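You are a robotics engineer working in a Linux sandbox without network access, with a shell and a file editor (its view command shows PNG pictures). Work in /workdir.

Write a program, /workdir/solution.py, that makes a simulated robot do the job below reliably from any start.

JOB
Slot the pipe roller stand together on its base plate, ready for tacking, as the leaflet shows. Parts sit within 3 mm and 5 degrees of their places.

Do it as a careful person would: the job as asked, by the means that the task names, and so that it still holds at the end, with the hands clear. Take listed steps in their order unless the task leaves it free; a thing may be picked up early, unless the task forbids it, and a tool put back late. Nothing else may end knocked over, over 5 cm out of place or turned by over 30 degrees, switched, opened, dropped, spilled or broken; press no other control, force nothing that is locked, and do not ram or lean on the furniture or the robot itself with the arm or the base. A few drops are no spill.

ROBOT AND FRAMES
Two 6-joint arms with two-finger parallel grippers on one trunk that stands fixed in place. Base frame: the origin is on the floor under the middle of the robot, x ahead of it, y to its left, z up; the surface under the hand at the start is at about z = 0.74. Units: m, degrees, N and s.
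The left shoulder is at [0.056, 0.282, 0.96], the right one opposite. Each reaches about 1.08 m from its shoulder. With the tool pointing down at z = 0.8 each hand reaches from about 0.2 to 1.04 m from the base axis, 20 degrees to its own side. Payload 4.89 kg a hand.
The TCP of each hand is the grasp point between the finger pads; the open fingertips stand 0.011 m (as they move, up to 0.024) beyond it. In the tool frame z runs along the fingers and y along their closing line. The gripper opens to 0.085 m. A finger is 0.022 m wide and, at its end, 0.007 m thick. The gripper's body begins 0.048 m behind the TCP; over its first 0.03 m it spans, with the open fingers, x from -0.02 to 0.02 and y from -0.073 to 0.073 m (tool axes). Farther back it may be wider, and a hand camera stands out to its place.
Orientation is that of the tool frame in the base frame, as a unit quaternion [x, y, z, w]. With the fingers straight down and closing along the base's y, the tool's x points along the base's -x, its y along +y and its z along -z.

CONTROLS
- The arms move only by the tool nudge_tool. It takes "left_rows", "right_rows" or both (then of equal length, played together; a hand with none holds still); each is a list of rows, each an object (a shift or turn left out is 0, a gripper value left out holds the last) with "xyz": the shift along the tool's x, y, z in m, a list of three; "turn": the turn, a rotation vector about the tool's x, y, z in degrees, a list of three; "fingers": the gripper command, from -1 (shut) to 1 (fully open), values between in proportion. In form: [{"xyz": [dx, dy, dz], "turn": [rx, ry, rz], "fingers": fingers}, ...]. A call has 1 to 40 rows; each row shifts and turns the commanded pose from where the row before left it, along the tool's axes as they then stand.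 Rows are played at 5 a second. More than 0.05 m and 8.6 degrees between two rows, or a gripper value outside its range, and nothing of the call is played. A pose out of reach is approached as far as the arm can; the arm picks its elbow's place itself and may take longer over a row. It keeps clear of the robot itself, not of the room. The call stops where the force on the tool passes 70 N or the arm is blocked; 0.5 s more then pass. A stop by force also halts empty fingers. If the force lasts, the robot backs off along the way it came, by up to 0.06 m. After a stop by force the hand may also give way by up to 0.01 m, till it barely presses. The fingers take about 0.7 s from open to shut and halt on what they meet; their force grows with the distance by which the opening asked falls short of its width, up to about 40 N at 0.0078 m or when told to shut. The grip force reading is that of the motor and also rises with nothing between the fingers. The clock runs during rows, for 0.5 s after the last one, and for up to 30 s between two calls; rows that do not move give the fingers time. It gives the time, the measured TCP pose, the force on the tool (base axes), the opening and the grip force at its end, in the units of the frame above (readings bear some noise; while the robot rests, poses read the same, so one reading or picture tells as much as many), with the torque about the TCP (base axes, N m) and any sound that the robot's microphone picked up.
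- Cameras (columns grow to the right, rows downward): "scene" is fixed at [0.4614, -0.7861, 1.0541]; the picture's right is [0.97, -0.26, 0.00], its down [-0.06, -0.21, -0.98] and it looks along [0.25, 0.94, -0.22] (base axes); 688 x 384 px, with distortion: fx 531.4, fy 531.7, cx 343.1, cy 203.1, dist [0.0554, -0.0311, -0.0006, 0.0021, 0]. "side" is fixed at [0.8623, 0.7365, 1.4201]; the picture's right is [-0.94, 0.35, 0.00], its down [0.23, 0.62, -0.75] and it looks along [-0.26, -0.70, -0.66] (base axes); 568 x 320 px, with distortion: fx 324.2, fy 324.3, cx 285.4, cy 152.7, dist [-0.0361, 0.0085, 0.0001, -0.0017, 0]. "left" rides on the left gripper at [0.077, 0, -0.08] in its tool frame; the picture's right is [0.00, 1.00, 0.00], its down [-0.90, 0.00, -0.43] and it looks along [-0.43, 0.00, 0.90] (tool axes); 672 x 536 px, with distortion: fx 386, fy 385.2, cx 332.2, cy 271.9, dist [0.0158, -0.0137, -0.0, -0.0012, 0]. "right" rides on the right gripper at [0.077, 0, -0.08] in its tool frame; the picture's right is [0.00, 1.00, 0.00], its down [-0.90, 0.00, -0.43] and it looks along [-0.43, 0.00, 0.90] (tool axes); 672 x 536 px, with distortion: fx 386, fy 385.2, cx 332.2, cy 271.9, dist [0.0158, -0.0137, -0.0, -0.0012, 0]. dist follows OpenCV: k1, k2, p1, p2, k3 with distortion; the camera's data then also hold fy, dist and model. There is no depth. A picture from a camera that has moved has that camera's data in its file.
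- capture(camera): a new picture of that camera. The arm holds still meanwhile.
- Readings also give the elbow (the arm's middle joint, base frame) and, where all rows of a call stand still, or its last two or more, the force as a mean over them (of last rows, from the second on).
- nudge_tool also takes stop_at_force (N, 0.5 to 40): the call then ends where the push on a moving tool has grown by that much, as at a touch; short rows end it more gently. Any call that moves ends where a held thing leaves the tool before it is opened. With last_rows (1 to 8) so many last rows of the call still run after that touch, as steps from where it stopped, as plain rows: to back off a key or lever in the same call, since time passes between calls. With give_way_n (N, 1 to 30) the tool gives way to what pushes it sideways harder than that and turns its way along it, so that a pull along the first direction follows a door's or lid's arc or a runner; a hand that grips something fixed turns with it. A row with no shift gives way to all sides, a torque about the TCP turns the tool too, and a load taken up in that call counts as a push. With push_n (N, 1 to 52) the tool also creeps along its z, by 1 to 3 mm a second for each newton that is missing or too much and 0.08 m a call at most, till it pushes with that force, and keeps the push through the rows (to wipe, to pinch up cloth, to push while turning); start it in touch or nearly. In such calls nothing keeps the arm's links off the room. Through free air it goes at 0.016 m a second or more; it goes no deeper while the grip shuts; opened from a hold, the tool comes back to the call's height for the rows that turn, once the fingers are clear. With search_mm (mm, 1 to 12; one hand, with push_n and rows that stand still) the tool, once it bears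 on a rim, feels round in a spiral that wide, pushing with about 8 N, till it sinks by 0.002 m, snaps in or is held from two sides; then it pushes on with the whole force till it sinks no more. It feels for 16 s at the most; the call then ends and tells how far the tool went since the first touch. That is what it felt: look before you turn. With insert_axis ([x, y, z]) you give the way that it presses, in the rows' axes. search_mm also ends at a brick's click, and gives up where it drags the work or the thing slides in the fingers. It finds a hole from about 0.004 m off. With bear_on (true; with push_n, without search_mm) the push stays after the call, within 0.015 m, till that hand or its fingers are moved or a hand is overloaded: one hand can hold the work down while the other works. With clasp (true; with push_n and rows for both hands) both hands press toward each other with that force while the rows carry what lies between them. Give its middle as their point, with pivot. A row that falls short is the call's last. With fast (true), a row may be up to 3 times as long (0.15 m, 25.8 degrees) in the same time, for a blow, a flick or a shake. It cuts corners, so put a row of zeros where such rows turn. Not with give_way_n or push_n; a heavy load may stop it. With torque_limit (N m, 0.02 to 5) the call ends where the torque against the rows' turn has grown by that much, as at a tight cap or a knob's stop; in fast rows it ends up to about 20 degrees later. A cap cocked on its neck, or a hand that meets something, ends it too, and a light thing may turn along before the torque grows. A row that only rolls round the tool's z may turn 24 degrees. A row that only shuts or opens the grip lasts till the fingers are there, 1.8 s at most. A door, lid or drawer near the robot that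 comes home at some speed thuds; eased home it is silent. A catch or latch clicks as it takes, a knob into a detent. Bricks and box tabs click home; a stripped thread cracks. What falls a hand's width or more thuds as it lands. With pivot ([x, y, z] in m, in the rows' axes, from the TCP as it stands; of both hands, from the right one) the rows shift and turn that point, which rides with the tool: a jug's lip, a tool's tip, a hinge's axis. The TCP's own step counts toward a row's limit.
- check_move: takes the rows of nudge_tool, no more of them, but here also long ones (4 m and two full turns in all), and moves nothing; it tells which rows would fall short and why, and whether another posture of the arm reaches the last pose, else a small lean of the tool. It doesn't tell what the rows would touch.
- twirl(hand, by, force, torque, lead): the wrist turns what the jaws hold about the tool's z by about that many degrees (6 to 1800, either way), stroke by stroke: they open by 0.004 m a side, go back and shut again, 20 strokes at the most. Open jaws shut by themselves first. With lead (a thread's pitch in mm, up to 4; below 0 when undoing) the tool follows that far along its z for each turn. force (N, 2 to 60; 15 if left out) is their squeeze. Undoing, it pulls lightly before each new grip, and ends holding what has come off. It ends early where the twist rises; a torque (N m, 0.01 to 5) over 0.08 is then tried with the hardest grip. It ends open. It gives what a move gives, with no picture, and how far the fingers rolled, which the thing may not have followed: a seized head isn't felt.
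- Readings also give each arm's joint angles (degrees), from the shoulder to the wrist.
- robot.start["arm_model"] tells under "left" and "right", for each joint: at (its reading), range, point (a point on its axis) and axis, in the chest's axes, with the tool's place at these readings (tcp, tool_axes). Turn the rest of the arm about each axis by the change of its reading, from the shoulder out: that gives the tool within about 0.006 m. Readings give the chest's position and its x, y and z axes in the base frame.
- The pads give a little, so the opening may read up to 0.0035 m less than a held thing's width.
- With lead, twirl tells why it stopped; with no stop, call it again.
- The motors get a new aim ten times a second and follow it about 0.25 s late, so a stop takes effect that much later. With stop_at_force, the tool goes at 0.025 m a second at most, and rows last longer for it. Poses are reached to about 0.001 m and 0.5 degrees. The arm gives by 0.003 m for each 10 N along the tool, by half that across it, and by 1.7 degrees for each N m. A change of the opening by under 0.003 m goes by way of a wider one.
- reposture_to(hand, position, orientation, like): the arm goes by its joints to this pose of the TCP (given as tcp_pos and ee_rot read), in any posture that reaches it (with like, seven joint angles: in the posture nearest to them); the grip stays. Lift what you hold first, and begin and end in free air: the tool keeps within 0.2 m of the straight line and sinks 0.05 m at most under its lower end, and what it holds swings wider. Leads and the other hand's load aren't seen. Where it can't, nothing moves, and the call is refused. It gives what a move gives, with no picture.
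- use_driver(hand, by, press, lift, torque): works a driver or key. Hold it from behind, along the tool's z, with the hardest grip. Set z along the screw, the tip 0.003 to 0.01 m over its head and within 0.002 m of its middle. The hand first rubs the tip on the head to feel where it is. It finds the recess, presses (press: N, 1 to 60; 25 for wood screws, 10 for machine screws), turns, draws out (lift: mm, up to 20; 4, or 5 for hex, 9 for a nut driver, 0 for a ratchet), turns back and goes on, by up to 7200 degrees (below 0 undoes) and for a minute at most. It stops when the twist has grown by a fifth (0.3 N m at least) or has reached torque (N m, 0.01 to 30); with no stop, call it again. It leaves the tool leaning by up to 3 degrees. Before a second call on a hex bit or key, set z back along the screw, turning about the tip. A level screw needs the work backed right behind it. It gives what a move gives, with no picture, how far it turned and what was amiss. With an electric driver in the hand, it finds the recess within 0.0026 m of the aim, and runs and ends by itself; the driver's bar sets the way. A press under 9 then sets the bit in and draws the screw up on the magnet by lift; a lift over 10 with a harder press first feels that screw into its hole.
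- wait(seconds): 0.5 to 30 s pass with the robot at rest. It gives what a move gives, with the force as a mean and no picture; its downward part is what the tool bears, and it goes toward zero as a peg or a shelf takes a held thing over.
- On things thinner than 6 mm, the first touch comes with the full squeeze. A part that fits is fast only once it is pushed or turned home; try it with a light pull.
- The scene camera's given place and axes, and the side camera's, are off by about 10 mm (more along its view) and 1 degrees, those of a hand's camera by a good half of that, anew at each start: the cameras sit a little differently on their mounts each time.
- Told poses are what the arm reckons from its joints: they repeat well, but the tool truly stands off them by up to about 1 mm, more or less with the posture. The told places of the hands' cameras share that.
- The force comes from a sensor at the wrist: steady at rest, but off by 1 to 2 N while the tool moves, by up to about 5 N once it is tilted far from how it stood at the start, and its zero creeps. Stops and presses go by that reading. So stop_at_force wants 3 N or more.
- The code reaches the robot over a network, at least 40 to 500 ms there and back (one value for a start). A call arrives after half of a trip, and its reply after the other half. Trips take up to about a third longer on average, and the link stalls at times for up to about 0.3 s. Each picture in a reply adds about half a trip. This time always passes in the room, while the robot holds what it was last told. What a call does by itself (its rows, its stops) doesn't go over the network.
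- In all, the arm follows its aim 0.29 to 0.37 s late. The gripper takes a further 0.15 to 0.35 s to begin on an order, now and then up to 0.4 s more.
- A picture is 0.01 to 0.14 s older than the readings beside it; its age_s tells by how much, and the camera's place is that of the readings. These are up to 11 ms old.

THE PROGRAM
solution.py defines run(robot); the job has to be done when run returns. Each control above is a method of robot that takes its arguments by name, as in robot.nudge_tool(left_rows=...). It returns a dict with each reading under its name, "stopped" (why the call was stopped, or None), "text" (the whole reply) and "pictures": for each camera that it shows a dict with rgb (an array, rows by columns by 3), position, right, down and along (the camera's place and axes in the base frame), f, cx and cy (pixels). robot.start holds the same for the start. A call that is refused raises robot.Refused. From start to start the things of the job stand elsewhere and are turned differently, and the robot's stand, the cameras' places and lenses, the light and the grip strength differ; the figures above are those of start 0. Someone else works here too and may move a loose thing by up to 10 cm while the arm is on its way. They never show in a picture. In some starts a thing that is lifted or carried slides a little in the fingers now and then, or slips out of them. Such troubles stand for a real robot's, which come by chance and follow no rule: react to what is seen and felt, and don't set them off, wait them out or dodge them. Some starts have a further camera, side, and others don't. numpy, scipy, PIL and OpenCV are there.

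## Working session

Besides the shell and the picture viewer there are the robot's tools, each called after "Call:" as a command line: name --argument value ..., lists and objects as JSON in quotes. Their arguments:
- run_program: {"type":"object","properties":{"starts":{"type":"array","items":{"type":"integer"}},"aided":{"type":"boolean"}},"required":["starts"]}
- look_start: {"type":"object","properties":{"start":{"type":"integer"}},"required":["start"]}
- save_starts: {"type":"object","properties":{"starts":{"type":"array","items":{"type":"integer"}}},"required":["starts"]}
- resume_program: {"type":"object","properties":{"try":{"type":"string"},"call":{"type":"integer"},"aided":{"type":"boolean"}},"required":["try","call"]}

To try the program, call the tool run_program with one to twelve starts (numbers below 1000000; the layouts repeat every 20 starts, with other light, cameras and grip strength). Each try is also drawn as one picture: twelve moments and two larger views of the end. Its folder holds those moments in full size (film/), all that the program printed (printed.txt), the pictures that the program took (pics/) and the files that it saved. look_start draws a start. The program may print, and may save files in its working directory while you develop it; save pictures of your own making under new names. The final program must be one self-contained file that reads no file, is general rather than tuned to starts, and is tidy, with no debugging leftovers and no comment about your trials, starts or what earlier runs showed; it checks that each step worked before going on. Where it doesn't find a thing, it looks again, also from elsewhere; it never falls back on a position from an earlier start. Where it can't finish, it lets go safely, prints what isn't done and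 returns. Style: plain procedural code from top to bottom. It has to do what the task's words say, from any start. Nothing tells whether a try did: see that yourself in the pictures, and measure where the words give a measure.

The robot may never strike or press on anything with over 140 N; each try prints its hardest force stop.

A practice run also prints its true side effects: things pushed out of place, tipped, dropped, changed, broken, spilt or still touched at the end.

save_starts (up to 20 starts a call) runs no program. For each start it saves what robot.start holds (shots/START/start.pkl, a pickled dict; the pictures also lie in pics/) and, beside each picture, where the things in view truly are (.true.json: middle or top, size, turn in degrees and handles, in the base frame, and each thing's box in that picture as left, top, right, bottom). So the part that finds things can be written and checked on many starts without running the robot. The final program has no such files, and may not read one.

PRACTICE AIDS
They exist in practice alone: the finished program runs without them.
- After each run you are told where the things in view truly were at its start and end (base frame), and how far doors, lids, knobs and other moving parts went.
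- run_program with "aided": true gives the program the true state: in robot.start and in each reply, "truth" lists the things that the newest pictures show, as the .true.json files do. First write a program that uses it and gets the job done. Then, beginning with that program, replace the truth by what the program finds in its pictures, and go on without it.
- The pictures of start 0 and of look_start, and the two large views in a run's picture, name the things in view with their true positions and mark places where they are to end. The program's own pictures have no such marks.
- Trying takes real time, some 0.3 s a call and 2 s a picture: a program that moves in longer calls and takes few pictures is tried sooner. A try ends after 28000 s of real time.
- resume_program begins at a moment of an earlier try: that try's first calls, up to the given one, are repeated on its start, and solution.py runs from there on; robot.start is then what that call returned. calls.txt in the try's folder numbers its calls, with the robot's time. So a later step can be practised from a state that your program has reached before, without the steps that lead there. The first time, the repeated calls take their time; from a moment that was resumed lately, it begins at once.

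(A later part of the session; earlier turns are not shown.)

```bash
cd /workdir; sed -n '150,400p' layouts.txt | grep -v -e 'cross web' -e 'cheek' | cut -c1-150; grep -e '---' -e 'cheek' layouts.txt | cut -c1-60 | awk 'NR%3!=0'
```

```text
   orange roller [0.77, -0.359, 0.777] [0.05, 0.05, 0.076] -90.0 90 [0.751, 0.803] 
   orange roller [0.77, -0.249, 0.777] [0.05, 0.05, 0.076] -90.0 90 [0.751, 0.803] 
   slotted base plate [0.704, 0.007, 0.744] [0.29, 0.16, 0.008] -17.0 0 [0.74, 0.748] 
--- 10 ['scene', 'right', 'left', 'side'] [0.7076, 0.3426, 1.0146] [0.5265, -0.1917, 1.054] [0.0001, -0.0, 0.9601] [1.0, 0.0, 0.0] [0.0, 1.0, 0.0, 0.0
   coppered weld nut [0.563, -0.106, 0.747] [0.019, 0.022, 0.015] 66.0 0 [0.74, 0.755] 
   coppered weld nut [0.563, 0.024, 0.747] [0.019, 0.022, 0.015] 13.0 0 [0.74, 0.755] 
   coppered weld nut [0.748, -0.021, 0.755] [0.019, 0.022, 0.015] -146.0 0 [0.748, 0.763] 
   coppered weld nut [0.894, -0.237, 0.747] [0.019, 0.022, 0.015] -64.0 0 [0.74, 0.755] 
   loop handle [0.655, -0.18, 0.779] [0.015, 0.063, 0.069] -90.0 0 [0.745, 0.814] 
   loop handle [0.655, -0.125, 0.779] [0.015, 0.063, 0.069] -90.0 0 [0.745, 0.814] 
   orange roller [0.77, -0.259, 0.777] [0.05, 0.05, 0.076] -90.0 90 [0.751, 0.803] 
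   orange roller [0.77, -0.149, 0.777] [0.05, 0.05, 0.076] -90.0 90 [0.751, 0.803] 
   roller stand leaflet [1.031, 0.131, 0.873] [0.42, 0.193, 0.265] -89.0 0 [0.74, 1.005] 
   slotted base plate [0.747, 0.105, 0.744] [0.29, 0.16, 0.008] -68.0 0 [0.74, 0.748] 
--- 11 ['scene', 'right', 'left', 'side'] [0.5326, 0.1746, 1.0478] [0.5846, -0.2852, 1.0102] [0.0, 0.0, 0.96] [1.0, 0.0, 0.0] [0.0, 1.0, 0.0, 0.0]
   coppered weld nut [0.56, -0.273, 0.747] [0.019, 0.022, 0.015] -56.0 0 [0.74, 0.755] 
   coppered weld nut [0.64, -0.047, 0.747] [0.019, 0.022, 0.015] 148.0 0 [0.74, 0.755] 
   coppered weld nut [0.675, 0.014, 0.747] [0.019, 0.022, 0.015] -57.0 0 [0.74, 0.755] 
   coppered weld nut [0.774, -0.412, 0.747] [0.019, 0.022, 0.015] 95.0 0 [0.74, 0.755] 
   loop handle [0.705, -0.23, 0.779] [0.015, 0.063, 0.069] -90.0 0 [0.745, 0.814] 
   loop handle [0.705, -0.175, 0.779] [0.015, 0.063, 0.069] -90.0 0 [0.745, 0.814] 
   orange roller [0.82, -0.309, 0.777] [0.05, 0.05, 0.076] -90.0 90 [0.751, 0.803] 
   orange roller [0.82, -0.199, 0.777] [0.05, 0.05, 0.076] -90.0 90 [0.751, 0.803] 
   slotted base plate [0.806, 0.07, 0.744] [0.29, 0.16, 0.008] 96.0 0 [0.74, 0.748] 
--- 12 ['scene', 'right', 'left', 'side'] [0.5164, 0.3373, 1.0472] [0.5839, -0.1277, 1.055] [-0.0001, 0.0002, 0.9601] [1.0, 0.0, 0.0] [0.0, 1.0, 0.001
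   coppered weld nut [0.589, -0.3, 0.747] [0.019, 0.022, 0.015] 69.0 0 [0.74, 0.755] 
   coppered weld nut [0.665, -0.294, 0.747] [0.019, 0.022, 0.015] -65.0 0 [0.74, 0.755] 
   coppered weld nut [0.696, -0.008, 0.747] [0.019, 0.022, 0.015] 111.0 0 [0.74, 0.755] 
   coppered weld nut [0.742, 0.008, 0.747] [0.019, 0.022, 0.015] 151.0 0 [0.74, 0.755] 
   loop handle [0.605, -0.13, 0.779] [0.015, 0.063, 0.069] -90.0 0 [0.745, 0.814] 
   loop handle [0.605, -0.075, 0.779] [0.015, 0.063, 0.069] -90.0 0 [0.745, 0.814] 
   orange roller [0.72, -0.209, 0.777] [0.05, 0.05, 0.076] -90.0 90 [0.751, 0.803] 
   orange roller [0.72, -0.099, 0.777] [0.05, 0.05, 0.076] -90.0 90 [0.751, 0.803] 
   slotted base plate [0.579, 0.19, 0.744] [0.29, 0.16, 0.008] 101.0 0 [0.74, 0.748] 
--- 13 ['scene', 'right', 'left', 'side'] [0.7055, 0.3834, 0.9775] [0.6552, -0.3348, 0.9776] [0.0, -0.0002, 0.96] [1.0, 0.0004, 0.0] [-0.001, 1.0, 0.0
   coppered weld nut [0.569, -0.064, 0.747] [0.019, 0.022, 0.015] 125.0 0 [0.74, 0.755] 
   coppered weld nut [0.579, 0.005, 0.747] [0.019, 0.022, 0.015] 45.0 0 [0.74, 0.755] 
   coppered weld nut [0.761, -0.013, 0.755] [0.019, 0.022, 0.015] 92.0 0 [0.748, 0.763] 
   coppered weld nut [0.772, -0.08, 0.755] [0.019, 0.022, 0.015] 109.0 0 [0.748, 0.763] 
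   ear defenders [1.11, 0.53, 0.781] [0.126, 0.191, 0.082] -100.0 0 [0.74, 0.822] {'handles': [[1.198, 0.515, 0.757]]}
   loop handle [0.705, -0.23, 0.779] [0.015, 0.063, 0.069] -90.0 0 [0.745, 0.814] 
   loop handle [0.705, -0.175, 0.779] [0.015, 0.063, 0.069] -90.0 0 [0.745, 0.814] 
   orange roller [0.82, -0.309, 0.777] [0.05, 0.05, 0.076] -90.0 90 [0.751, 0.803] 
   orange roller [0.82, -0.199, 0.777] [0.05, 0.05, 0.076] -90.0 90 [0.751, 0.803] 
   slotted base plate [0.746, 0.036, 0.744] [0.29, 0.16, 0.008] -102.0 0 [0.74, 0.748] 
--- 14 ['scene', 'right', 'left', 'side'] [0.5248, 0.197, 1.0818] [0.5714, -0.378, 1.0799] [-0.0001, -0.0, 0.9602] [1.0, 0.0004, 0.0] [0.0, 1.0, 0.0, 
   coppered weld nut [0.548, -0.359, 0.747] [0.019, 0.022, 0.015] 22.0 0 [0.74, 0.755] 
   coppered weld nut [0.657, 0.013, 0.749] [0.019, 0.022, 0.015] 174.0 46 [0.737, 0.761] 
   coppered weld nut [0.811, -0.134, 0.755] [0.019, 0.022, 0.015] 144.0 0 [0.748, 0.763] 
   coppered weld nut [0.851, -0.192, 0.747] [0.019, 0.022, 0.015] 1.0 0 [0.74, 0.755] 
   loop handle [0.655, -0.28, 0.779] [0.015, 0.063, 0.069] -90.0 0 [0.745, 0.814] 
   loop handle [0.655, -0.225, 0.779] [0.015, 0.063, 0.069] -90.0 0 [0.745, 0.814] 
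   orange roller [0.77, -0.359, 0.777] [0.05, 0.05, 0.076] -90.0 90 [0.751, 0.803] 
   orange roller [0.77, -0.249, 0.777] [0.05, 0.05, 0.076] -90.0 90 [0.751, 0.803] 
   slotted base plate [0.751, 0.007, 0.744] [0.29, 0.16, 0.008] -92.0 0 [0.74, 0.748] 
--- 15 ['scene', 'right', 'left', 'side'] [0.6375, 0.2937, 1.0628] [0.5279, -0.1881, 1.0479] [0.0001, -0.0001, 0.96] [1.0, 0.0, 0.0] [0.0, 1.0, -0.001
   coppered weld nut [0.558, -0.23, 0.747] [0.019, 0.022, 0.015] 96.0 0 [0.74, 0.755] 
   coppered weld nut [0.586, -0.072, 0.747] [0.019, 0.022, 0.015] 137.0 0 [0.74, 0.755] 
   coppered weld nut [0.605, -0.154, 0.747] [0.019, 0.022, 0.015] -14.0 0 [0.74, 0.755] 
   coppered weld nut [0.74, 0.19, 0.755] [0.019, 0.022, 0.015] 82.0 0 [0.748, 0.763] 
   loop handle [0.705, -0.13, 0.779] [0.015, 0.063, 0.069] -90.0 0 [0.745, 0.814] 
   loop handle [0.705, -0.075, 0.779] [0.015, 0.063, 0.069] -90.0 0 [0.745, 0.814] 
   orange roller [0.82, -0.209, 0.777] [0.05, 0.05, 0.076] -90.0 90 [0.751, 0.803] 
   orange roller [0.82, -0.099, 0.777] [0.05, 0.05, 0.076] -90.0 90 [0.751, 0.803] 
   slotted base plate [0.721, 0.159, 0.744] [0.29, 0.16, 0.008] -10.0 0 [0.74, 0.748] 
--- 16 ['scene', 'right', 'left', 'side'] [0.5452, 0.1303, 1.0838] [0.6001, -0.475, 0.9991] [0.0, 0.0, 0.9598] [1.0, 0.0004, 0.0] [0.0, 1.0, 0.0, 0.0]
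   coppered weld nut [0.494, -0.22, 0.747] [0.019, 0.022, 0.015] 150.0 0 [0.74, 0.755] 
   coppered weld nut [0.52, -0.466, 0.747] [0.019, 0.022, 0.015] -84.0 0 [0.74, 0.755] 
   coppered weld nut [0.528, -0.025, 0.755] [0.019, 0.022, 0.015] -39.0 0 [0.748, 0.763] 
   coppered weld nut [0.651, -0.486, 0.747] [0.019, 0.022, 0.015] -132.0 0 [0.74, 0.755] 
   loop handle [0.605, -0.28, 0.779] [0.015, 0.063, 0.069] -90.0 0 [0.745, 0.814] 
   loop handle [0.605, -0.225, 0.779] [0.015, 0.063, 0.069] -90.0 0 [0.745, 0.814] 
   orange roller [0.72, -0.359, 0.777] [0.05, 0.05, 0.076] -90.0 90 [0.751, 0.803] 
   orange roller [0.72, -0.249, 0.777] [0.05, 0.05, 0.076] -90.0 90 [0.751, 0.803] 
   slotted base plate [0.608, 0.021, 0.744] [0.29, 0.16, 0.008] -109.0 0 [0.74, 0.748] 
--- 17 ['scene', 'right', 'left', 'side'] [0.5792, 0.1804, 1.021] [0.6861, -0.3544, 1.0568] [-0.0001, -0.0001, 0.9601] [1.0, 0.0004, 0.0] [0.0, 1.0, 0
   coppered weld nut [0.63, -0.084, 0.755] [0.019, 0.022, 0.015] -163.0 0 [0.748, 0.763] 
   coppered weld nut [0.741, -0.018, 0.755] [0.019, 0.022, 0.015] 4.0 0 [0.748, 0.763] 
   coppered weld nut [0.764, -0.451, 0.747] [0.019, 0.022, 0.015] -12.0 0 [0.74, 0.755] 
   coppered weld nut [0.846, -0.142, 0.747] [0.019, 0.022, 0.015] 145.0 0 [0.74, 0.755] 
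   loop handle [0.655, -0.28, 0.779] [0.015, 0.063, 0.069] -90.0 0 [0.745, 0.814] 
   loop handle [0.655, -0.225, 0.779] [0.015, 0.063, 0.069] -90.0 0 [0.745, 0.814] 
   orange roller [0.77, -0.359, 0.777] [0.05, 0.05, 0.076] -90.0 90 [0.751, 0.803] 
   orange roller [0.77, -0.249, 0.777] [0.05, 0.05, 0.076] -90.0 90 [0.751, 0.803] 
   slotted base plate [0.676, -0.01, 0.744] [0.29, 0.16, 0.008] -72.0 0 [0.74, 0.748] 
--- 18 ['scene', 'right', 'left', 'side'] [0.6355, 0.2341, 1.0609] [0.6608, -0.4102, 1.0153] [0.0001, -0.0002, 0.96] [1.0, 0.0, 0.0] [0.0, 1.0, 0.0, 0
   coppered weld nut [0.532, -0.187, 0.747] [0.019, 0.022, 0.015] 72.0 0 [0.74, 0.755] 
   coppered weld nut [0.819, -0.121, 0.747] [0.019, 0.022, 0.015] 161.0 0 [0.74, 0.755] 
   coppered weld nut [0.821, -0.517, 0.747] [0.019, 0.022, 0.015] -78.0 0 [0.74, 0.755] 
   coppered weld nut [0.858, -0.41, 0.747] [0.019, 0.022, 0.015] 32.0 0 [0.74, 0.755] 
   loop handle [0.655, -0.28, 0.779] [0.015, 0.063, 0.069] -90.0 0 [0.745, 0.814] 
   loop handle [0.655, -0.225, 0.779] [0.015, 0.063, 0.069] -90.0 0 [0.745, 0.814] 
   orange roller [0.77, -0.359, 0.777] [0.05, 0.05, 0.076] -90.0 90 [0.751, 0.803] 
   orange roller [0.77, -0.249, 0.777] [0.05, 0.05, 0.076] -90.0 90 [0.751, 0.803] 
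   slotted base plate [0.658, 0.027, 0.744] [0.29, 0.16, 0.008] -87.0 0 [0.74, 0.748] 
--- 19 ['scene', 'right', 'left', 'side'] [0.5405, 0.2736, 1.0465] [0.6115, -0.2047, 1.0719] [-0.0, -0.0, 0.9602] [1.0, 0.0, 0.0] [0.001, 1.0, 0.0, 0.
   coppered weld nut [0.638, -0.313, 0.747] [0.019, 0.022, 0.015] 84.0 0 [0.74, 0.755] 
   coppered weld nut [0.754, -0.114, 0.747] [0.019, 0.022, 0.015] 69.0 0 [0.74, 0.755] 
   coppered weld nut [0.933, -0.11, 0.747] [0.019, 0.022, 0.015] 147.0 0 [0.74, 0.755] 
   coppered weld nut [1.035, -0.195, 0.747] [0.019, 0.022, 0.015] 54.0 0 [0.74, 0.755] 
   loop handle [0.755, -0.23, 0.779] [0.015, 0.063, 0.069] -90.0 0 [0.745, 0.814] 
   loop handle [0.755, -0.175, 0.779] [0.015, 0.063, 0.069] -90.0 0 [0.745, 0.814] 
   orange roller [0.87, -0.309, 0.777] [0.05, 0.05, 0.076] -90.0 90 [0.751, 0.803] 
   orange roller [0.87, -0.199, 0.777] [0.05, 0.05, 0.076] -90.0 90 [0.751, 0.803] 
   slotted base plate [0.776, 0.18, 0.744] [0.29, 0.16, 0.008] -2.0 0 [0.74, 0.748] 
--- 0 ['scene', 'right', 'left', 'side'] [0.5594, 0.2719, 0.
   notched side cheek [0.752, 0.35, 0.787] [0.19, 0.005, 0.0
--- 1 ['scene', 'right', 'left', 'side'] [0.589, 0.2583, 1.0
   notched side cheek [0.852, 0.35, 0.787] [0.19, 0.005, 0.0
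--- 2 ['scene', 'right', 'left', 'side'] [0.5444, 0.2711, 1.
   notched side cheek [0.802, 0.4, 0.787] [0.19, 0.005, 0.07
--- 3 ['scene', 'right', 'left', 'side'] [0.6019, 0.1973, 1.
   notched side cheek [0.802, 0.35, 0.787] [0.19, 0.005, 0.0
--- 4 ['scene', 'right', 'left', 'side'] [0.5526, 0.0947, 1.
   notched side cheek [0.752, 0.3, 0.787] [0.19, 0.005, 0.07
--- 5 ['scene', 'right', 'left', 'side'] [0.6185, 0.1748, 1.
   notched side cheek [0.802, 0.3, 0.787] [0.19, 0.005, 0.07
--- 6 ['scene', 'right', 'left', 'side'] [0.6209, 0.284, 0.9
   notched side cheek [0.652, 0.45, 0.787] [0.19, 0.005, 0.0
--- 7 ['scene', 'right', 'left', 'side'] [0.6883, 0.1942, 1.
   notched side cheek [0.702, 0.3, 0.787] [0.19, 0.005, 0.07
--- 8 ['scene', 'right', 'left', 'side'] [0.5664, 0.2903, 1.
   notched side cheek [0.752, 0.45, 0.787] [0.19, 0.005, 0.0
--- 9 ['scene', 'right', 'left', 'side'] [0.6796, 0.1965, 1.
   notched side cheek [0.752, 0.3, 0.787] [0.19, 0.005, 0.07
--- 10 ['scene', 'right', 'left', 'side'] [0.7076, 0.3426, 1
   notched side cheek [0.752, 0.4, 0.787] [0.19, 0.005, 0.07
--- 11 ['scene', 'right', 'left', 'side'] [0.5326, 0.1746, 1
   notched side cheek [0.802, 0.35, 0.787] [0.19, 0.005, 0.0
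--- 12 ['scene', 'right', 'left', 'side'] [0.5164, 0.3373, 1
   notched side cheek [0.702, 0.45, 0.787] [0.19, 0.005, 0.0
--- 13 ['scene', 'right', 'left', 'side'] [0.7055, 0.3834, 0
   notched side cheek [0.802, 0.35, 0.787] [0.19, 0.005, 0.0
--- 14 ['scene', 'right', 'left', 'side'] [0.5248, 0.197, 1.
   notched side cheek [0.752, 0.3, 0.787] [0.19, 0.005, 0.07
--- 15 ['scene', 'right', 'left', 'side'] [0.6375, 0.2937, 1
   notched side cheek [0.802, 0.45, 0.787] [0.19, 0.005, 0.0
--- 16 ['scene', 'right', 'left', 'side'] [0.5452, 0.1303, 1
   notched side cheek [0.702, 0.3, 0.787] [0.19, 0.005, 0.07
--- 17 ['scene', 'right', 'left', 'side'] [0.5792, 0.1804, 1
   notched side cheek [0.752, 0.3, 0.787] [0.19, 0.005, 0.07
--- 18 ['scene', 'right', 'left', 'side'] [0.6355, 0.2341, 1
   notched side cheek [0.752, 0.3, 0.787] [0.19, 0.005, 0.07
--- 19 ['scene', 'right', 'left', 'side'] [0.5405, 0.2736, 1
   notched side cheek [0.852, 0.35, 0.787] [0.19, 0.005, 0.0
```

View /tmp/m_scene0.png

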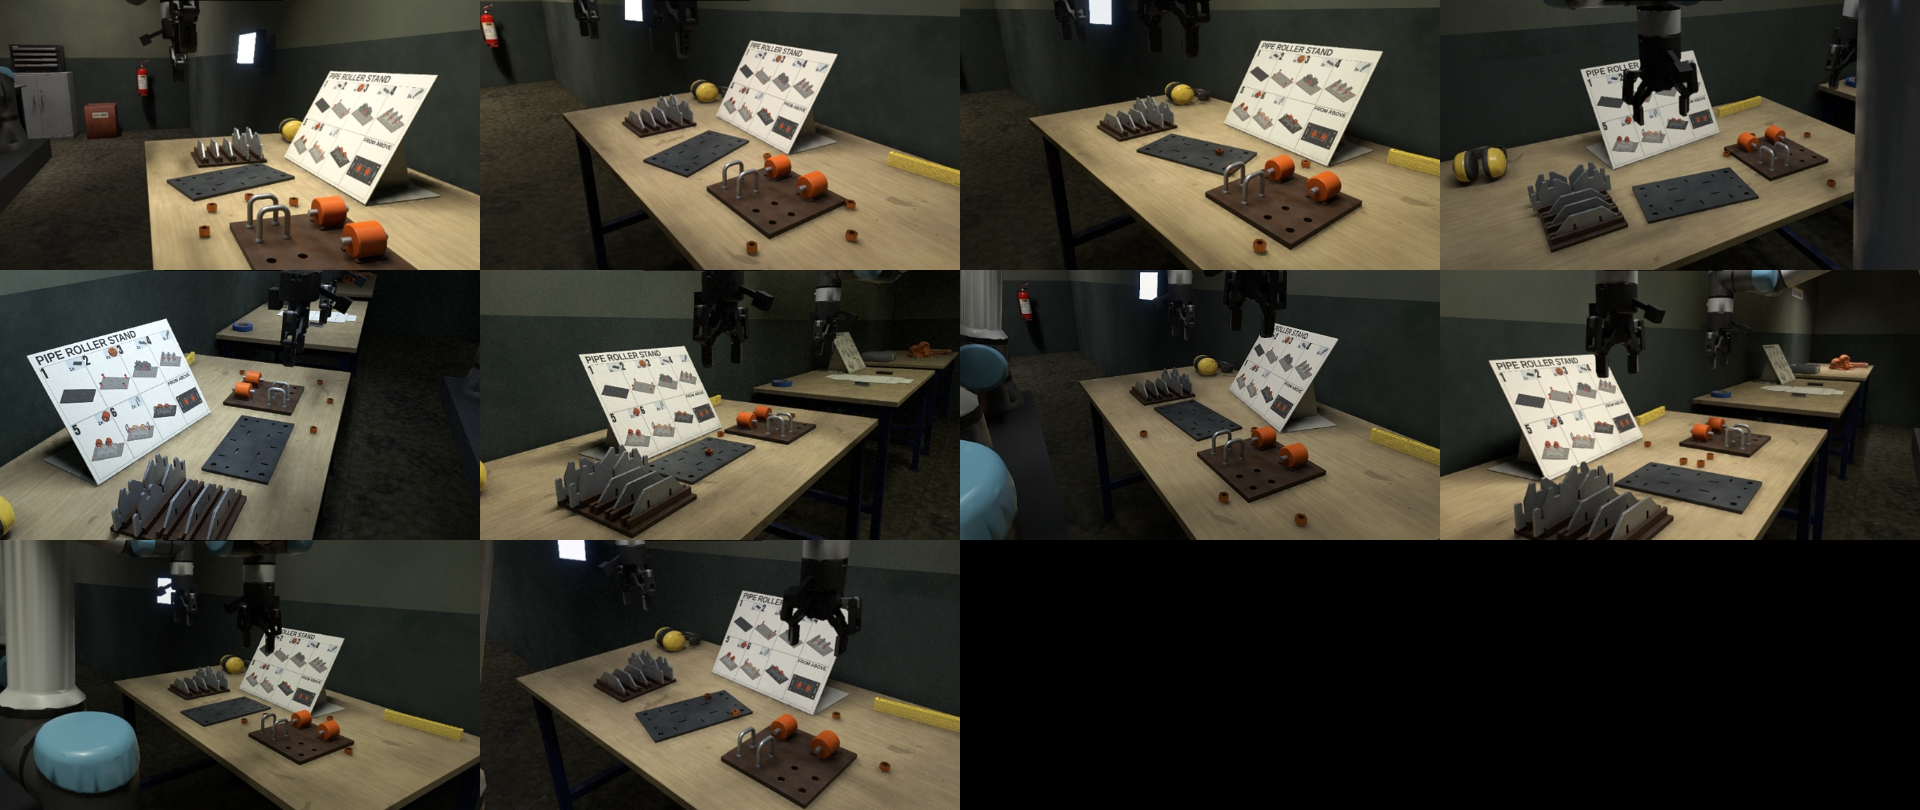

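View /tmp/m_left0.png

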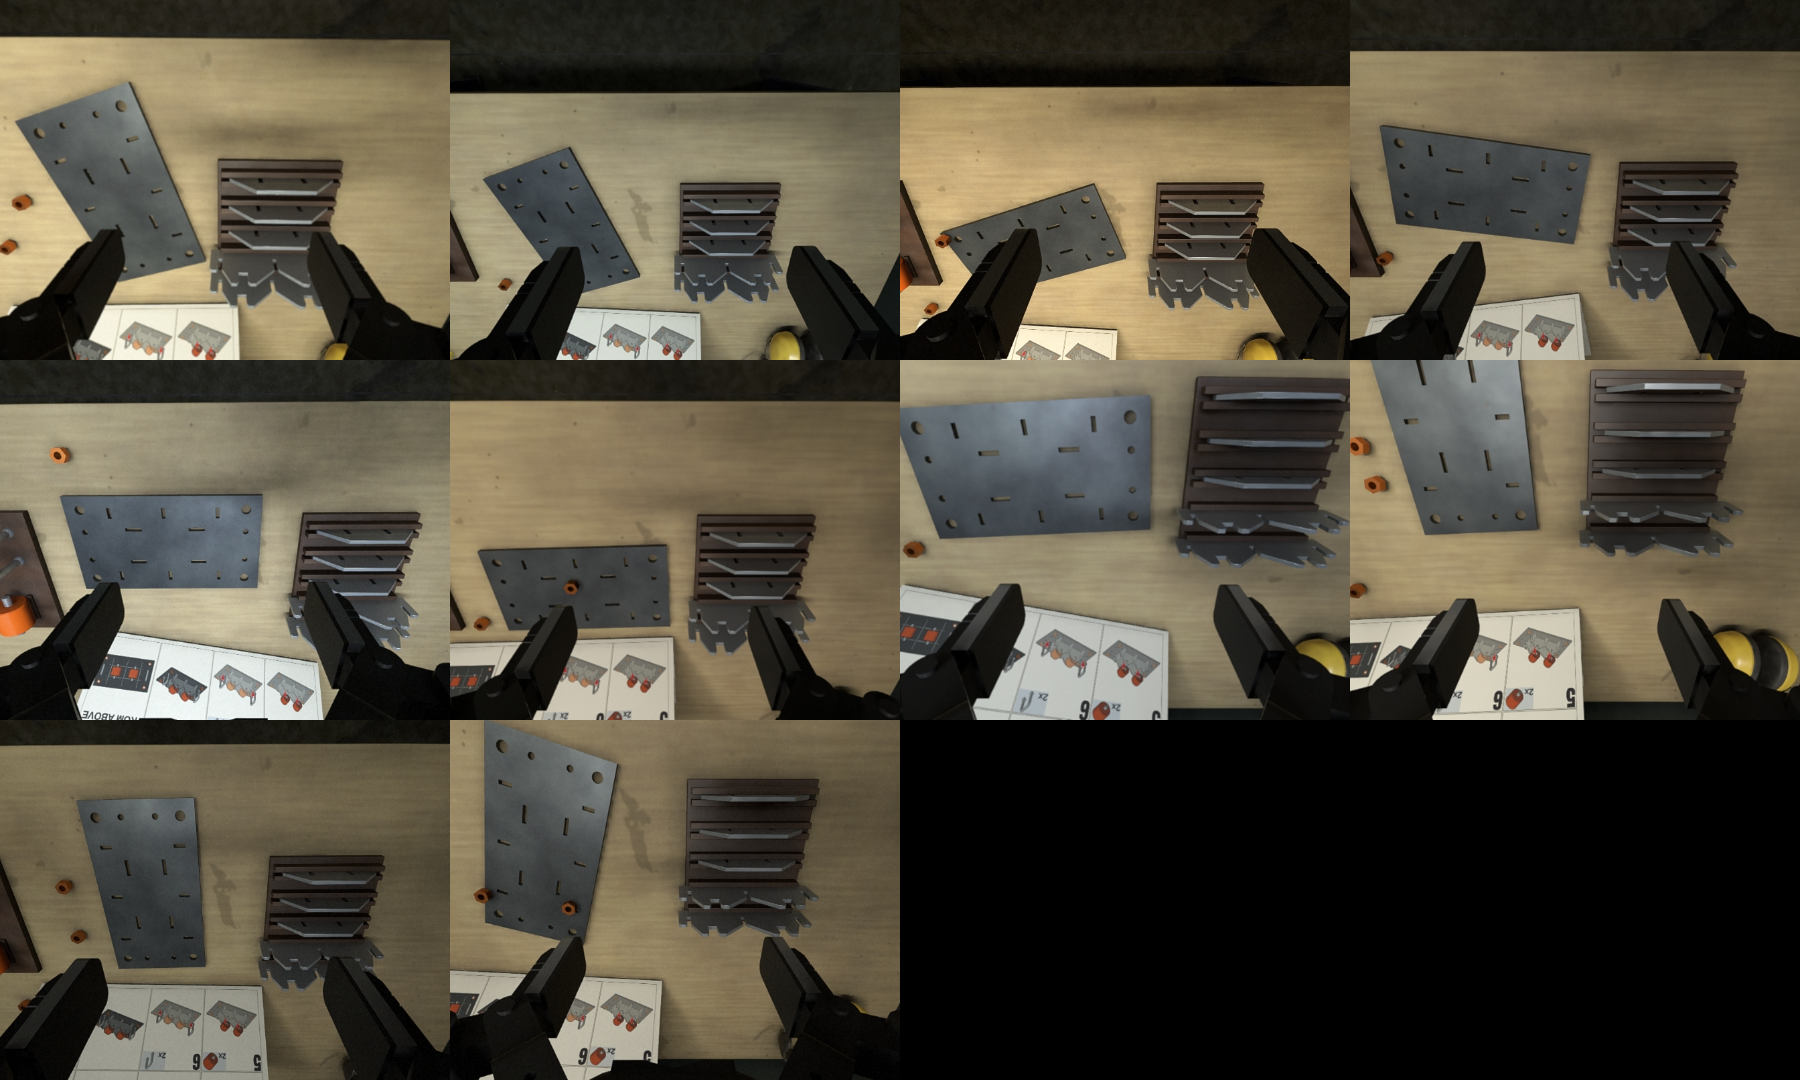

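View /tmp/m_right0.png

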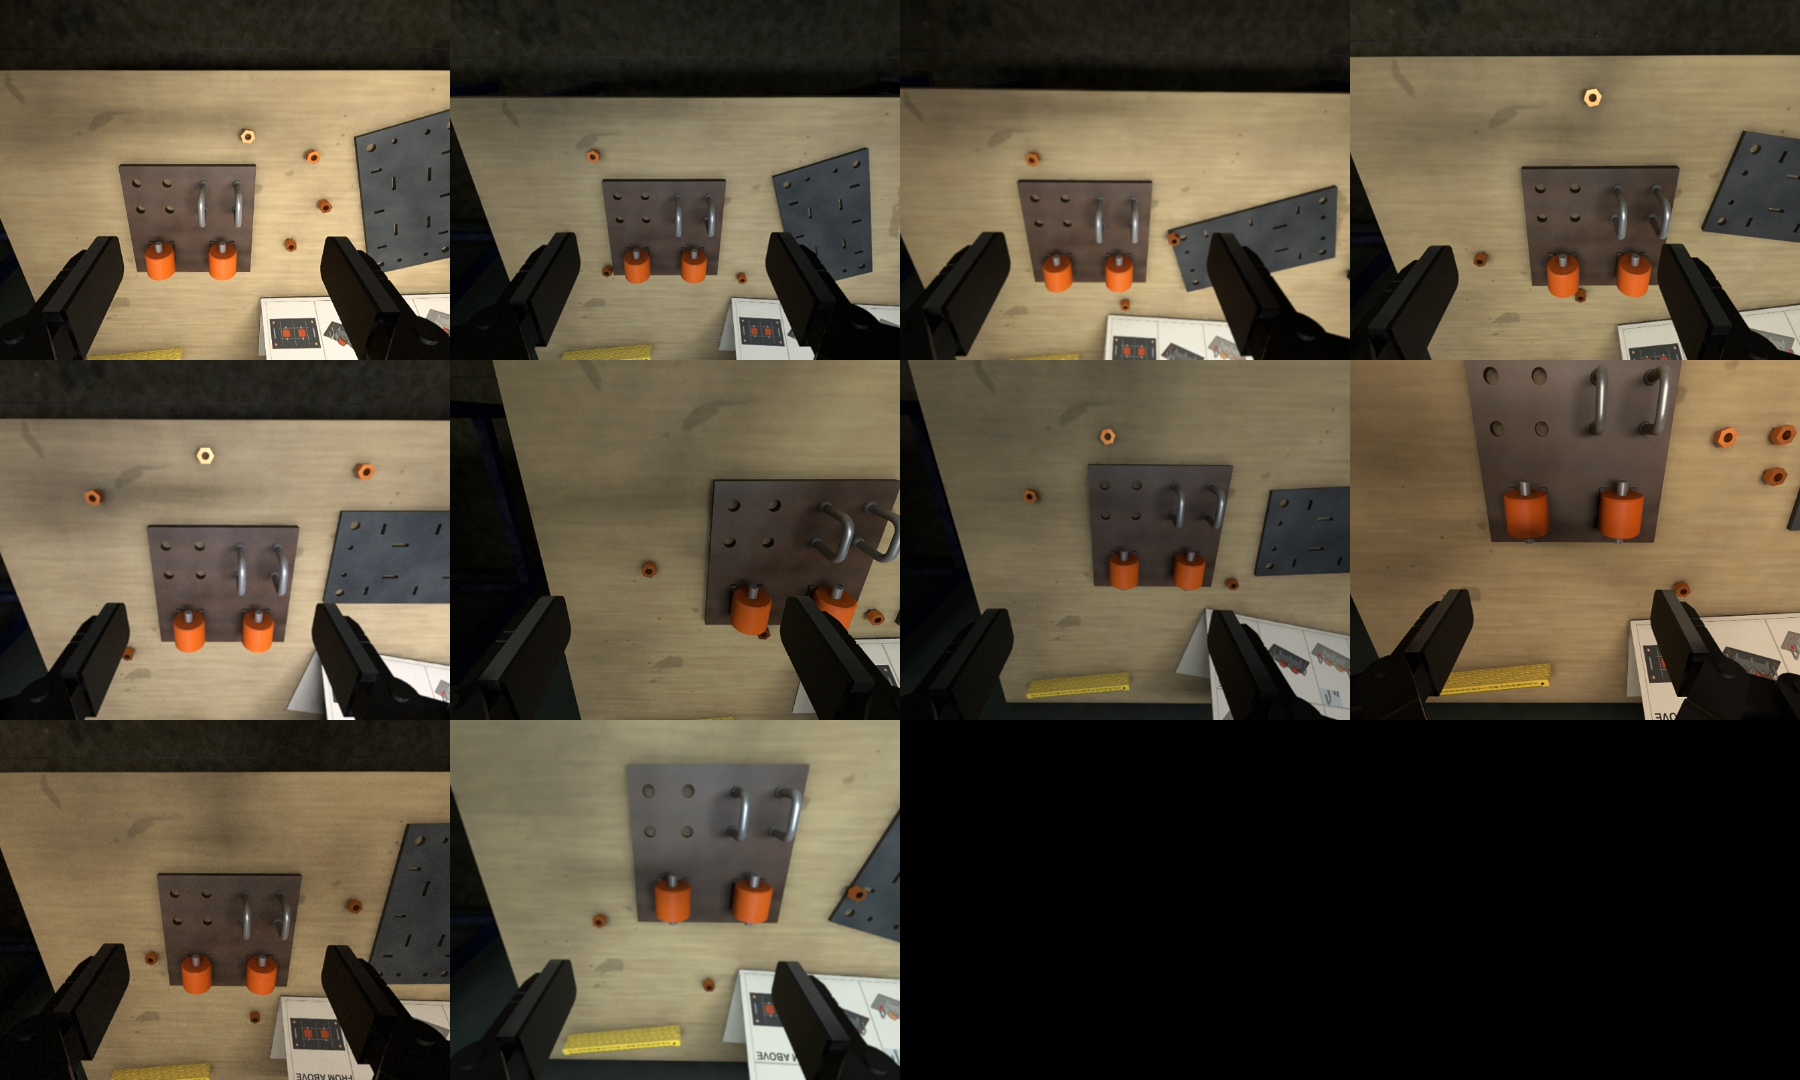

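```bash
mkdir -p /workdir/dev; cd /workdir; cat > dev/base.py <<'EOF'
import numpy as np, cv2, pickle
from scipy.spatial.transform import Rotation as Rot
np.set_printoptions(precision=4, suppress=True, linewidth=200)
S = {}
def pose(h):
    r = S['r']
    return np.array(r[h+'_tcp_pos']), Rot.from_quat(r[h+'_ee_rot']).as_matrix()
def down(yaw=0., pitch=0., roll=0.):
    return (Rot.from_euler('z', yaw, degrees=True)*Rot.from_euler('y', -pitch, degrees=True)*Rot.from_euler('x', roll, degrees=True)).as_matrix() @ np.diag([-1.,1,-1])
def rows_to(p0,R0,p1,R1,step=0.04,ang=8.):
    rv = Rot.from_matrix(R0.T@R1).as_rotvec()
    n = int(max(1,np.ceil(np.linalg.norm(p1-p0)/step),np.ceil(np.degrees(np.linalg.norm(rv))/ang)))
    rows=[]
    for i in range(n):
        R = R0@Rot.from_rotvec(rv*i/n).as_matrix()
        rows.append({'xyz':(R.T@(p1-p0)/n).tolist(),'turn':np.degrees(rv/n).tolist()})
    return rows
def nudge(h,rows,**k):
    S['r']=S['robot'].nudge_tool(**{h+'_rows':rows},**k); return S['r']
def go(h,p,R,**k):
    p0,R0=pose(h); p=np.array(p,float)
    rows=rows_to(p0,R0,p,R,k.pop('step',0.04))
    while rows:
        r=nudge(h,rows[:40],**k); rows=rows[40:]
    p1,R1=pose(h)
    print('go',h,p,'err',(p1-p)*1000,np.degrees(Rot.from_matrix(R.T@R1).as_rotvec()),r['stopped'],list(r.get('pictures',{})),r['t'],r[h+'_joint angles'])
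    return r
def snap(cam,name):
    r=S['robot'].capture(camera=cam)
    p=r['pictures'][cam]
    pickle.dump({'pic':p,'r':{k:v for k,v in S['r'].items() if k!='pictures'},'truth':r.get('truth')},open(name+'.pkl','wb'))
    cv2.imwrite(name+'.png',p['rgb'][...,::-1])
    return r
CAM=np.array([0.077,0,-0.08]); LOOK=np.array([-0.43,0,0.9]);LOOK/=np.linalg.norm(LOOK)
def view(h,target,dist,R,name,off=(0,0,0)):
    p=np.array(target)-R@(LOOK*dist+CAM+np.array(off))
    go(h,p,R); return snap(h,name)
EOF
cat dev/base.py > solution.py; cat >> solution.py <<'EOF'
def run(robot):
    S['robot']=robot; S['r']=robot.start
    print([m for m in dir(robot) if not m.startswith('_')])
    print(robot.start.get('truth'))
    go('right',[0.5,-0.35,1.05],down())
    r=go('left',[0.6,0.15,1.0],down(0,20))
    print(r['text']); print(r.keys())
    r=snap('left','a0'); print(r['text']); print(r.keys())
    view('left',[0.99,0.08,0.85],0.36,down(0,35),'a1')
    for i,y in enumerate([0.2,0.08,-0.04]):
        view('left',[1.02,y,0.90],0.22,down(0,35),'b%d'%i)
    for i,y in enumerate([-0.04,0.08,0.2]):
        view('left',[0.96,y,0.82],0.23,down(0,25),'c%d'%i)
EOF
```

```text
(no output)
```

Call:
run_program --starts '[0]' --aided true

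```text
start 0: the program ran to its end; ended at 15 s after 17 calls; force stops 0; side effects: none; picture: runs/002_start0/film.png
truly, at the start (base frame, m): slotted base plate middle [0.669, 0.126, 0.744], turned 17.0 degrees; cross web middle [0.626, 0.35, 0.775], turned -90.0 degrees; cross web middle [0.668, 0.35, 0.775], turned -90.0 degrees; cross web middle [0.71, 0.35, 0.775], turned -90.0 degrees; notched side cheek middle [0.752, 0.35, 0.787], turned -90.0 degrees; notched side cheek middle [0.794, 0.35, 0.787], turned -90.0 degrees; orange roller middle [0.77, -0.199, 0.777], turned -90.0 degrees; loop handle middle [0.655, -0.175, 0.779], turned -90.0 degrees; orange roller middle [0.77, -0.309, 0.777], turned -90.0 degrees; loop handle middle [0.655, -0.23, 0.779], turned -90.0 degrees; coppered weld nut middle [0.757, -0.073, 0.747], turned -86.0 degrees; coppered weld nut middle [0.674, -0.023, 0.747], turned -108.0 degrees; coppered weld nut middle [0.584, -0.056, 0.747], turned 146.0 degrees; coppered weld nut middle [0.551, -0.16, 0.747], turned -69.0 degrees
truly, at the end (base frame, m): slotted base plate middle [0.669, 0.126, 0.744], turned 17.0 degrees; cross web middle [0.626, 0.35, 0.775], turned -90.0 degrees; cross web middle [0.668, 0.35, 0.775], turned -90.0 degrees; cross web middle [0.71, 0.35, 0.775], turned -90.0 degrees; notched side cheek middle [0.752, 0.35, 0.787], turned -90.0 degrees; notched side cheek middle [0.794, 0.35, 0.787], turned -90.0 degrees; orange roller middle [0.77, -0.199, 0.777], turned -90.0 degrees; loop handle middle [0.655, -0.175, 0.779], turned -90.0 degrees; orange roller middle [0.77, -0.309, 0.777], turned -90.0 degrees; loop handle middle [0.655, -0.23, 0.779], turned -90.0 degrees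; coppered weld nut middle [0.757, -0.073, 0.747], turned -86.0 degrees; coppered weld nut middle [0.674, -0.023, 0.747], turned -108.0 degrees; coppered weld nut middle [0.584, -0.056, 0.747], turned 146.0 degrees; coppered weld nut middle [0.551, -0.16, 0.747], turned -69.0 degrees; roller stand leaflet middle [0.987, 0.095, 0.873], turned -88.0 degrees; ear defenders middle [1.06, 0.53, 0.781], turned -100.0 degrees
]}]
go right [ 0.5  -0.35  1.05] err [-0.5  0.1  0.2] [-0.2292 -0.1146  0.    ] None [] 1.6 [-8.6, -7.8, 0.0, 110.9, 103.1, 89.8, -8.6]
go left [0.6  0.15 1.  ] err [-0.1  0.8  0.2] [ 0.073   0.077  -0.2456] None [] 3.1 [15.8, 9.9, 0.0, 108.1, 137.2, 95.3, 15.2]
t: 3.1
left_tcp_pos: [0.5999, 0.1508, 1.0002]
left_ee_rot: [-0.002, 0.985, -0.001, 0.173]
left_force: [0.4, 0.1, 0.7]
left_torque: [-0.03, 0.04, -0.01]
left_gripper_width: 0.0853
left_grasp_force: 0.0
left_joint angles: [15.8, 9.9, 0.0, 108.1, 137.2, 95.3, 15.2]
left_elbow: [0.128, 0.393, 1.3792]
right_tcp_pos: [0.4997, -0.3498, 1.0502]
right_ee_rot: [0.0, 1.0, 0.0, 0.0]
right_force: [-0.2, -0.6, 0.3]
right_torque: [0.08, -0.04, -0.02]
right_gripper_width: 0.0853
right_grasp_force: 0.2
right_joint angles: [-8.4, -7.7, 0.0, 110.8, 103.1, 90.0, -8.5]
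right_elbow: [0.0042, -0.4053, 1.3809]
left joints allow a turn about the tool's z of: [190.0, -160.0]
chest position: [-0.0, -0.0002, 0.9601]
chest axes: [[1.0, 0.0, 0.0], [0.0, 1.0, 0.0], [0.0, 0.0, 1.0]]
dict_keys(['stopped', 'text', 't', 'left_tcp_pos', 'left_ee_rot', 'left_force', 'left_torque', 'left_gripper_width', 'left_grasp_force', 'left_joint angles', 'left_elbow', 'right_tcp_pos', 'right_ee_rot', 'right_force', 'right_torque', 'right_gripper_width', 'right_grasp_force', 'right_joint angles', 'right_elbow', "left joints allow a turn about the tool's z of", 'chest position', 'chest axes', 'truth', 'pictures'])
taken
dict_keys(['stopped', 'text', 'taken', 'truth', 'pictures'])
go left [0.7855 0.08   1.0057] err [-0.217 -1.8   -0.101] [-0.1497  0.1962  0.2876] None [] 5.1 [18.9, 32.6, 0.0, 82.9, 148.8, 100.8, 15.4]
go left [0.9374 0.2    0.9868] err [0.0882 1.     0.8587] [ 0.328  -0.1662 -0.1034] None [] 7.0 [6.4, 45.9, 0.0, 63.0, 143.9, 93.4, 5.3]
go left [0.9374 0.08   0.9868] err [ 0.0882 -0.3    -0.5413] [-0.1093 -0.1662  0.0345] None [] 8.9 [15.3, 52.6, 0.0, 50.7, 137.5, 98.9, 12.5]
go left [ 0.9374 -0.04    0.9868] err [-0.3118  0.6    -0.4413] [-0.2186  0.0869  0.0689] None [] 10.4 [23.1, 64.6, 0.0, 27.1, 124.3, 103.2, 19.2]
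go left [ 0.886  -0.04    0.9262] err [ 0.474 -1.2    0.781] [ 0.2236 -0.4055 -0.0496] None [] 11.7 [23.5, 60.0, 0.0, 39.8, 123.4, 99.6, 21.5]
go left [0.886  0.08   0.9262] err [-0.126  0.3   -0.219] [ 0.2237  0.1785 -0.0496] None [] 13.4 [15.4, 50.2, 0.0, 58.7, 133.0, 96.2, 14.1]
go left [0.886  0.2    0.9262] err [-0.126 -0.1    0.481] [-0.199  -0.07    0.1615] None [] 14.9 [6.8, 44.2, 0.0, 69.9, 138.9, 93.1, 6.0]
```

```bash
cd /workdir; ls runs/002_start0 runs/002_start0/*/; cat runs/002_start0/calls.txt | cut -c1-200; head -c 600 runs/002_start0/printed.txt
```

```text
runs/002_start0:
a0.pkl
a0.png
a1.pkl
a1.png
b0.pkl
b0.png
b1.pkl
b1.png
b2.pkl
b2.png
c0.pkl
c0.png
c1.pkl
c1.png
c2.pkl
c2.png
calls.txt
film
film.png
pics
printed.txt
solution.py

runs/002_start0/film/:
00_0s.png
01_0s.png
02_5s.png
03_5s.png
04_5s.png
05_5s.png
06_10s.png
07_10s.png
08_10s.png
09_10s.png
10_15s.png
11_15s.png

runs/002_start0/pics/:
000_left.json
000_left.png
000_right.json
000_right.png
000_scene.json
000_scene.png
000_side.json
000_side.png
003_left.json
003_left.png
006_left.json
006_left.png
008_left.json
008_left.png
010_left.json
010_left.png
013_left.json
013_left.png
015_left.json
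015_left.png
017_left.json
017_left.png
019_left.json
019_left.png
1 1.6 s nudge_tool
2 3.1 s nudge_tool
3 3.2 s capture
4 5.1 s nudge_tool
5 5.1 s capture
6 7.0 s nudge_tool
7 7.2 s capture
8 8.9 s nudge_tool
9 9.0 s capture
10 10.4 s nudge_tool
11 10.5 s capture
12 11.7 s nudge_tool
13 11.8 s capture
14 13.4 s nudge_tool
15 13.5 s capture
16 14.9 s nudge_tool
17 15.0 s capture
['Refused', 'start']
[{'name': 'slotted base plate', 'centre': [0.669, 0.126, 0.744], 'size': [0.29, 0.16, 0.008], 'yaw': 17.0, 'tilt': 0, 'foot_top_z': [0.74, 0.748]}, {'name': 'cross web', 'centre': [0.626, 0.35, 0.775], 'size': [0.136, 0.005, 0.051], 'yaw': -90.0, 'tilt': 0, 'foot_top_z': [0.75, 0.801]}, {'name': 'cross web', 'centre': [0.668, 0.35, 0.775], 'size': [0.136, 0.005, 0.051], 'yaw': -90.0, 'tilt': 0, 'foot_top_z': [0.75, 0.801]}, {'name': 'cross web', 'centre': [0.71, 0.35, 0.775], 'size': [0.136, 0.005, 0.051], 'yaw': -90.0, 'tilt': 0, 'foot_top_z': [0.75, 0.801]}, {'name': 'no
```

View /workdir/runs/002_start0/film.png

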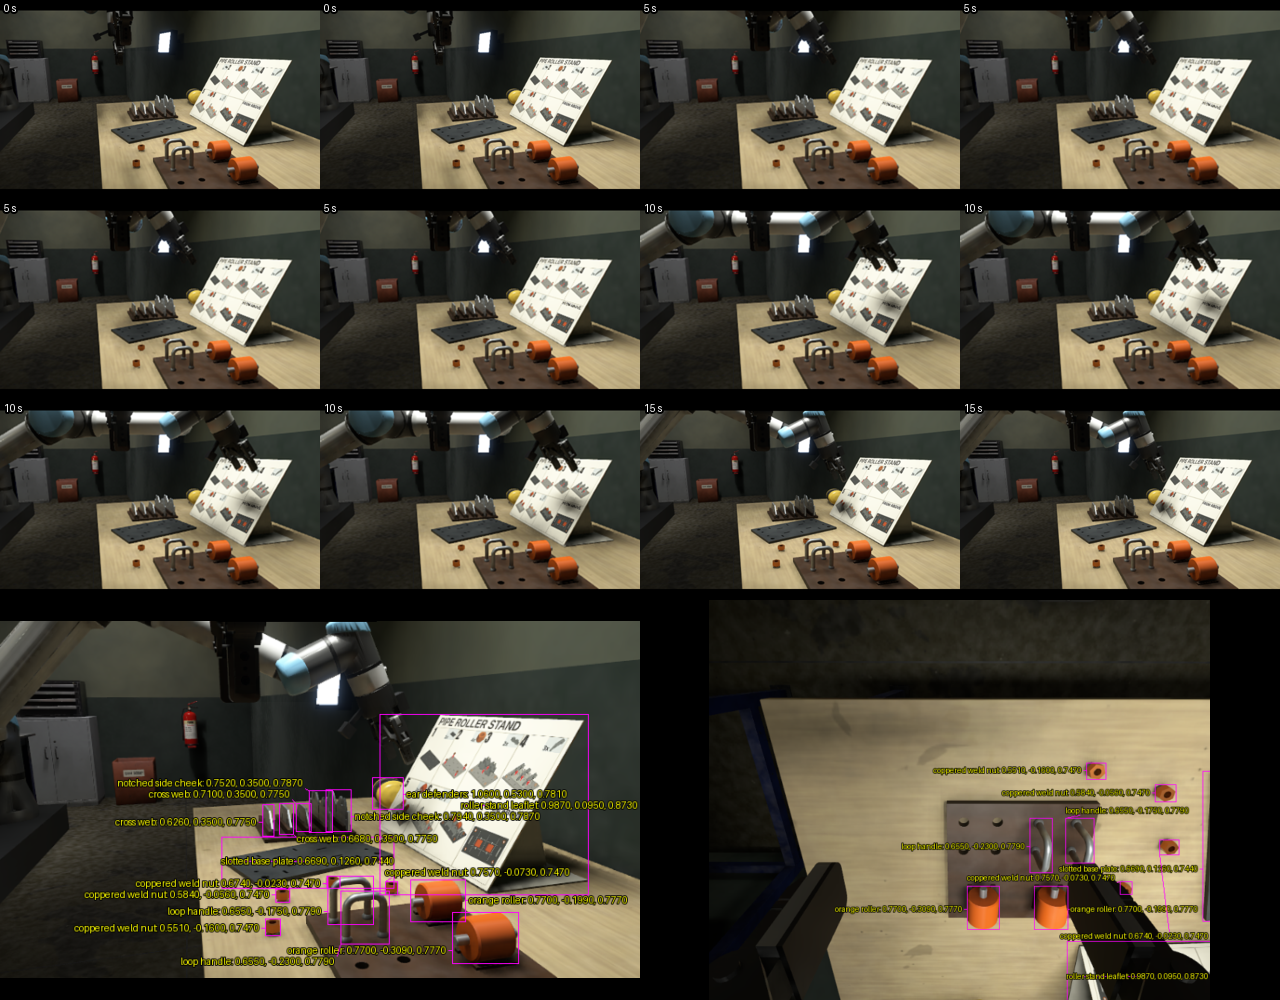

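View /workdir/runs/002_start0/a1.png

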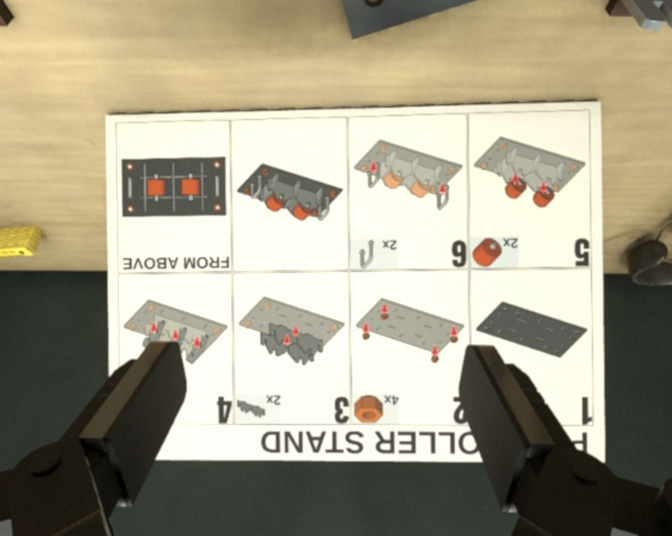

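```bash
cd /workdir/runs/002_start0; python3 -c "
import cv2,numpy as np
for n,l in [('B',['b0','b2']),('C',['c2','c0'])]:
    cv2.imwrite('/tmp/%s.png'%n,np.hstack([cv2.resize(cv2.imread(a+'.png')[::-1,::-1][120:],None,fx=1.5,fy=1.5,interpolation=cv2.INTER_CUBIC) for a in l]))
"
```

```text
(no output)
```

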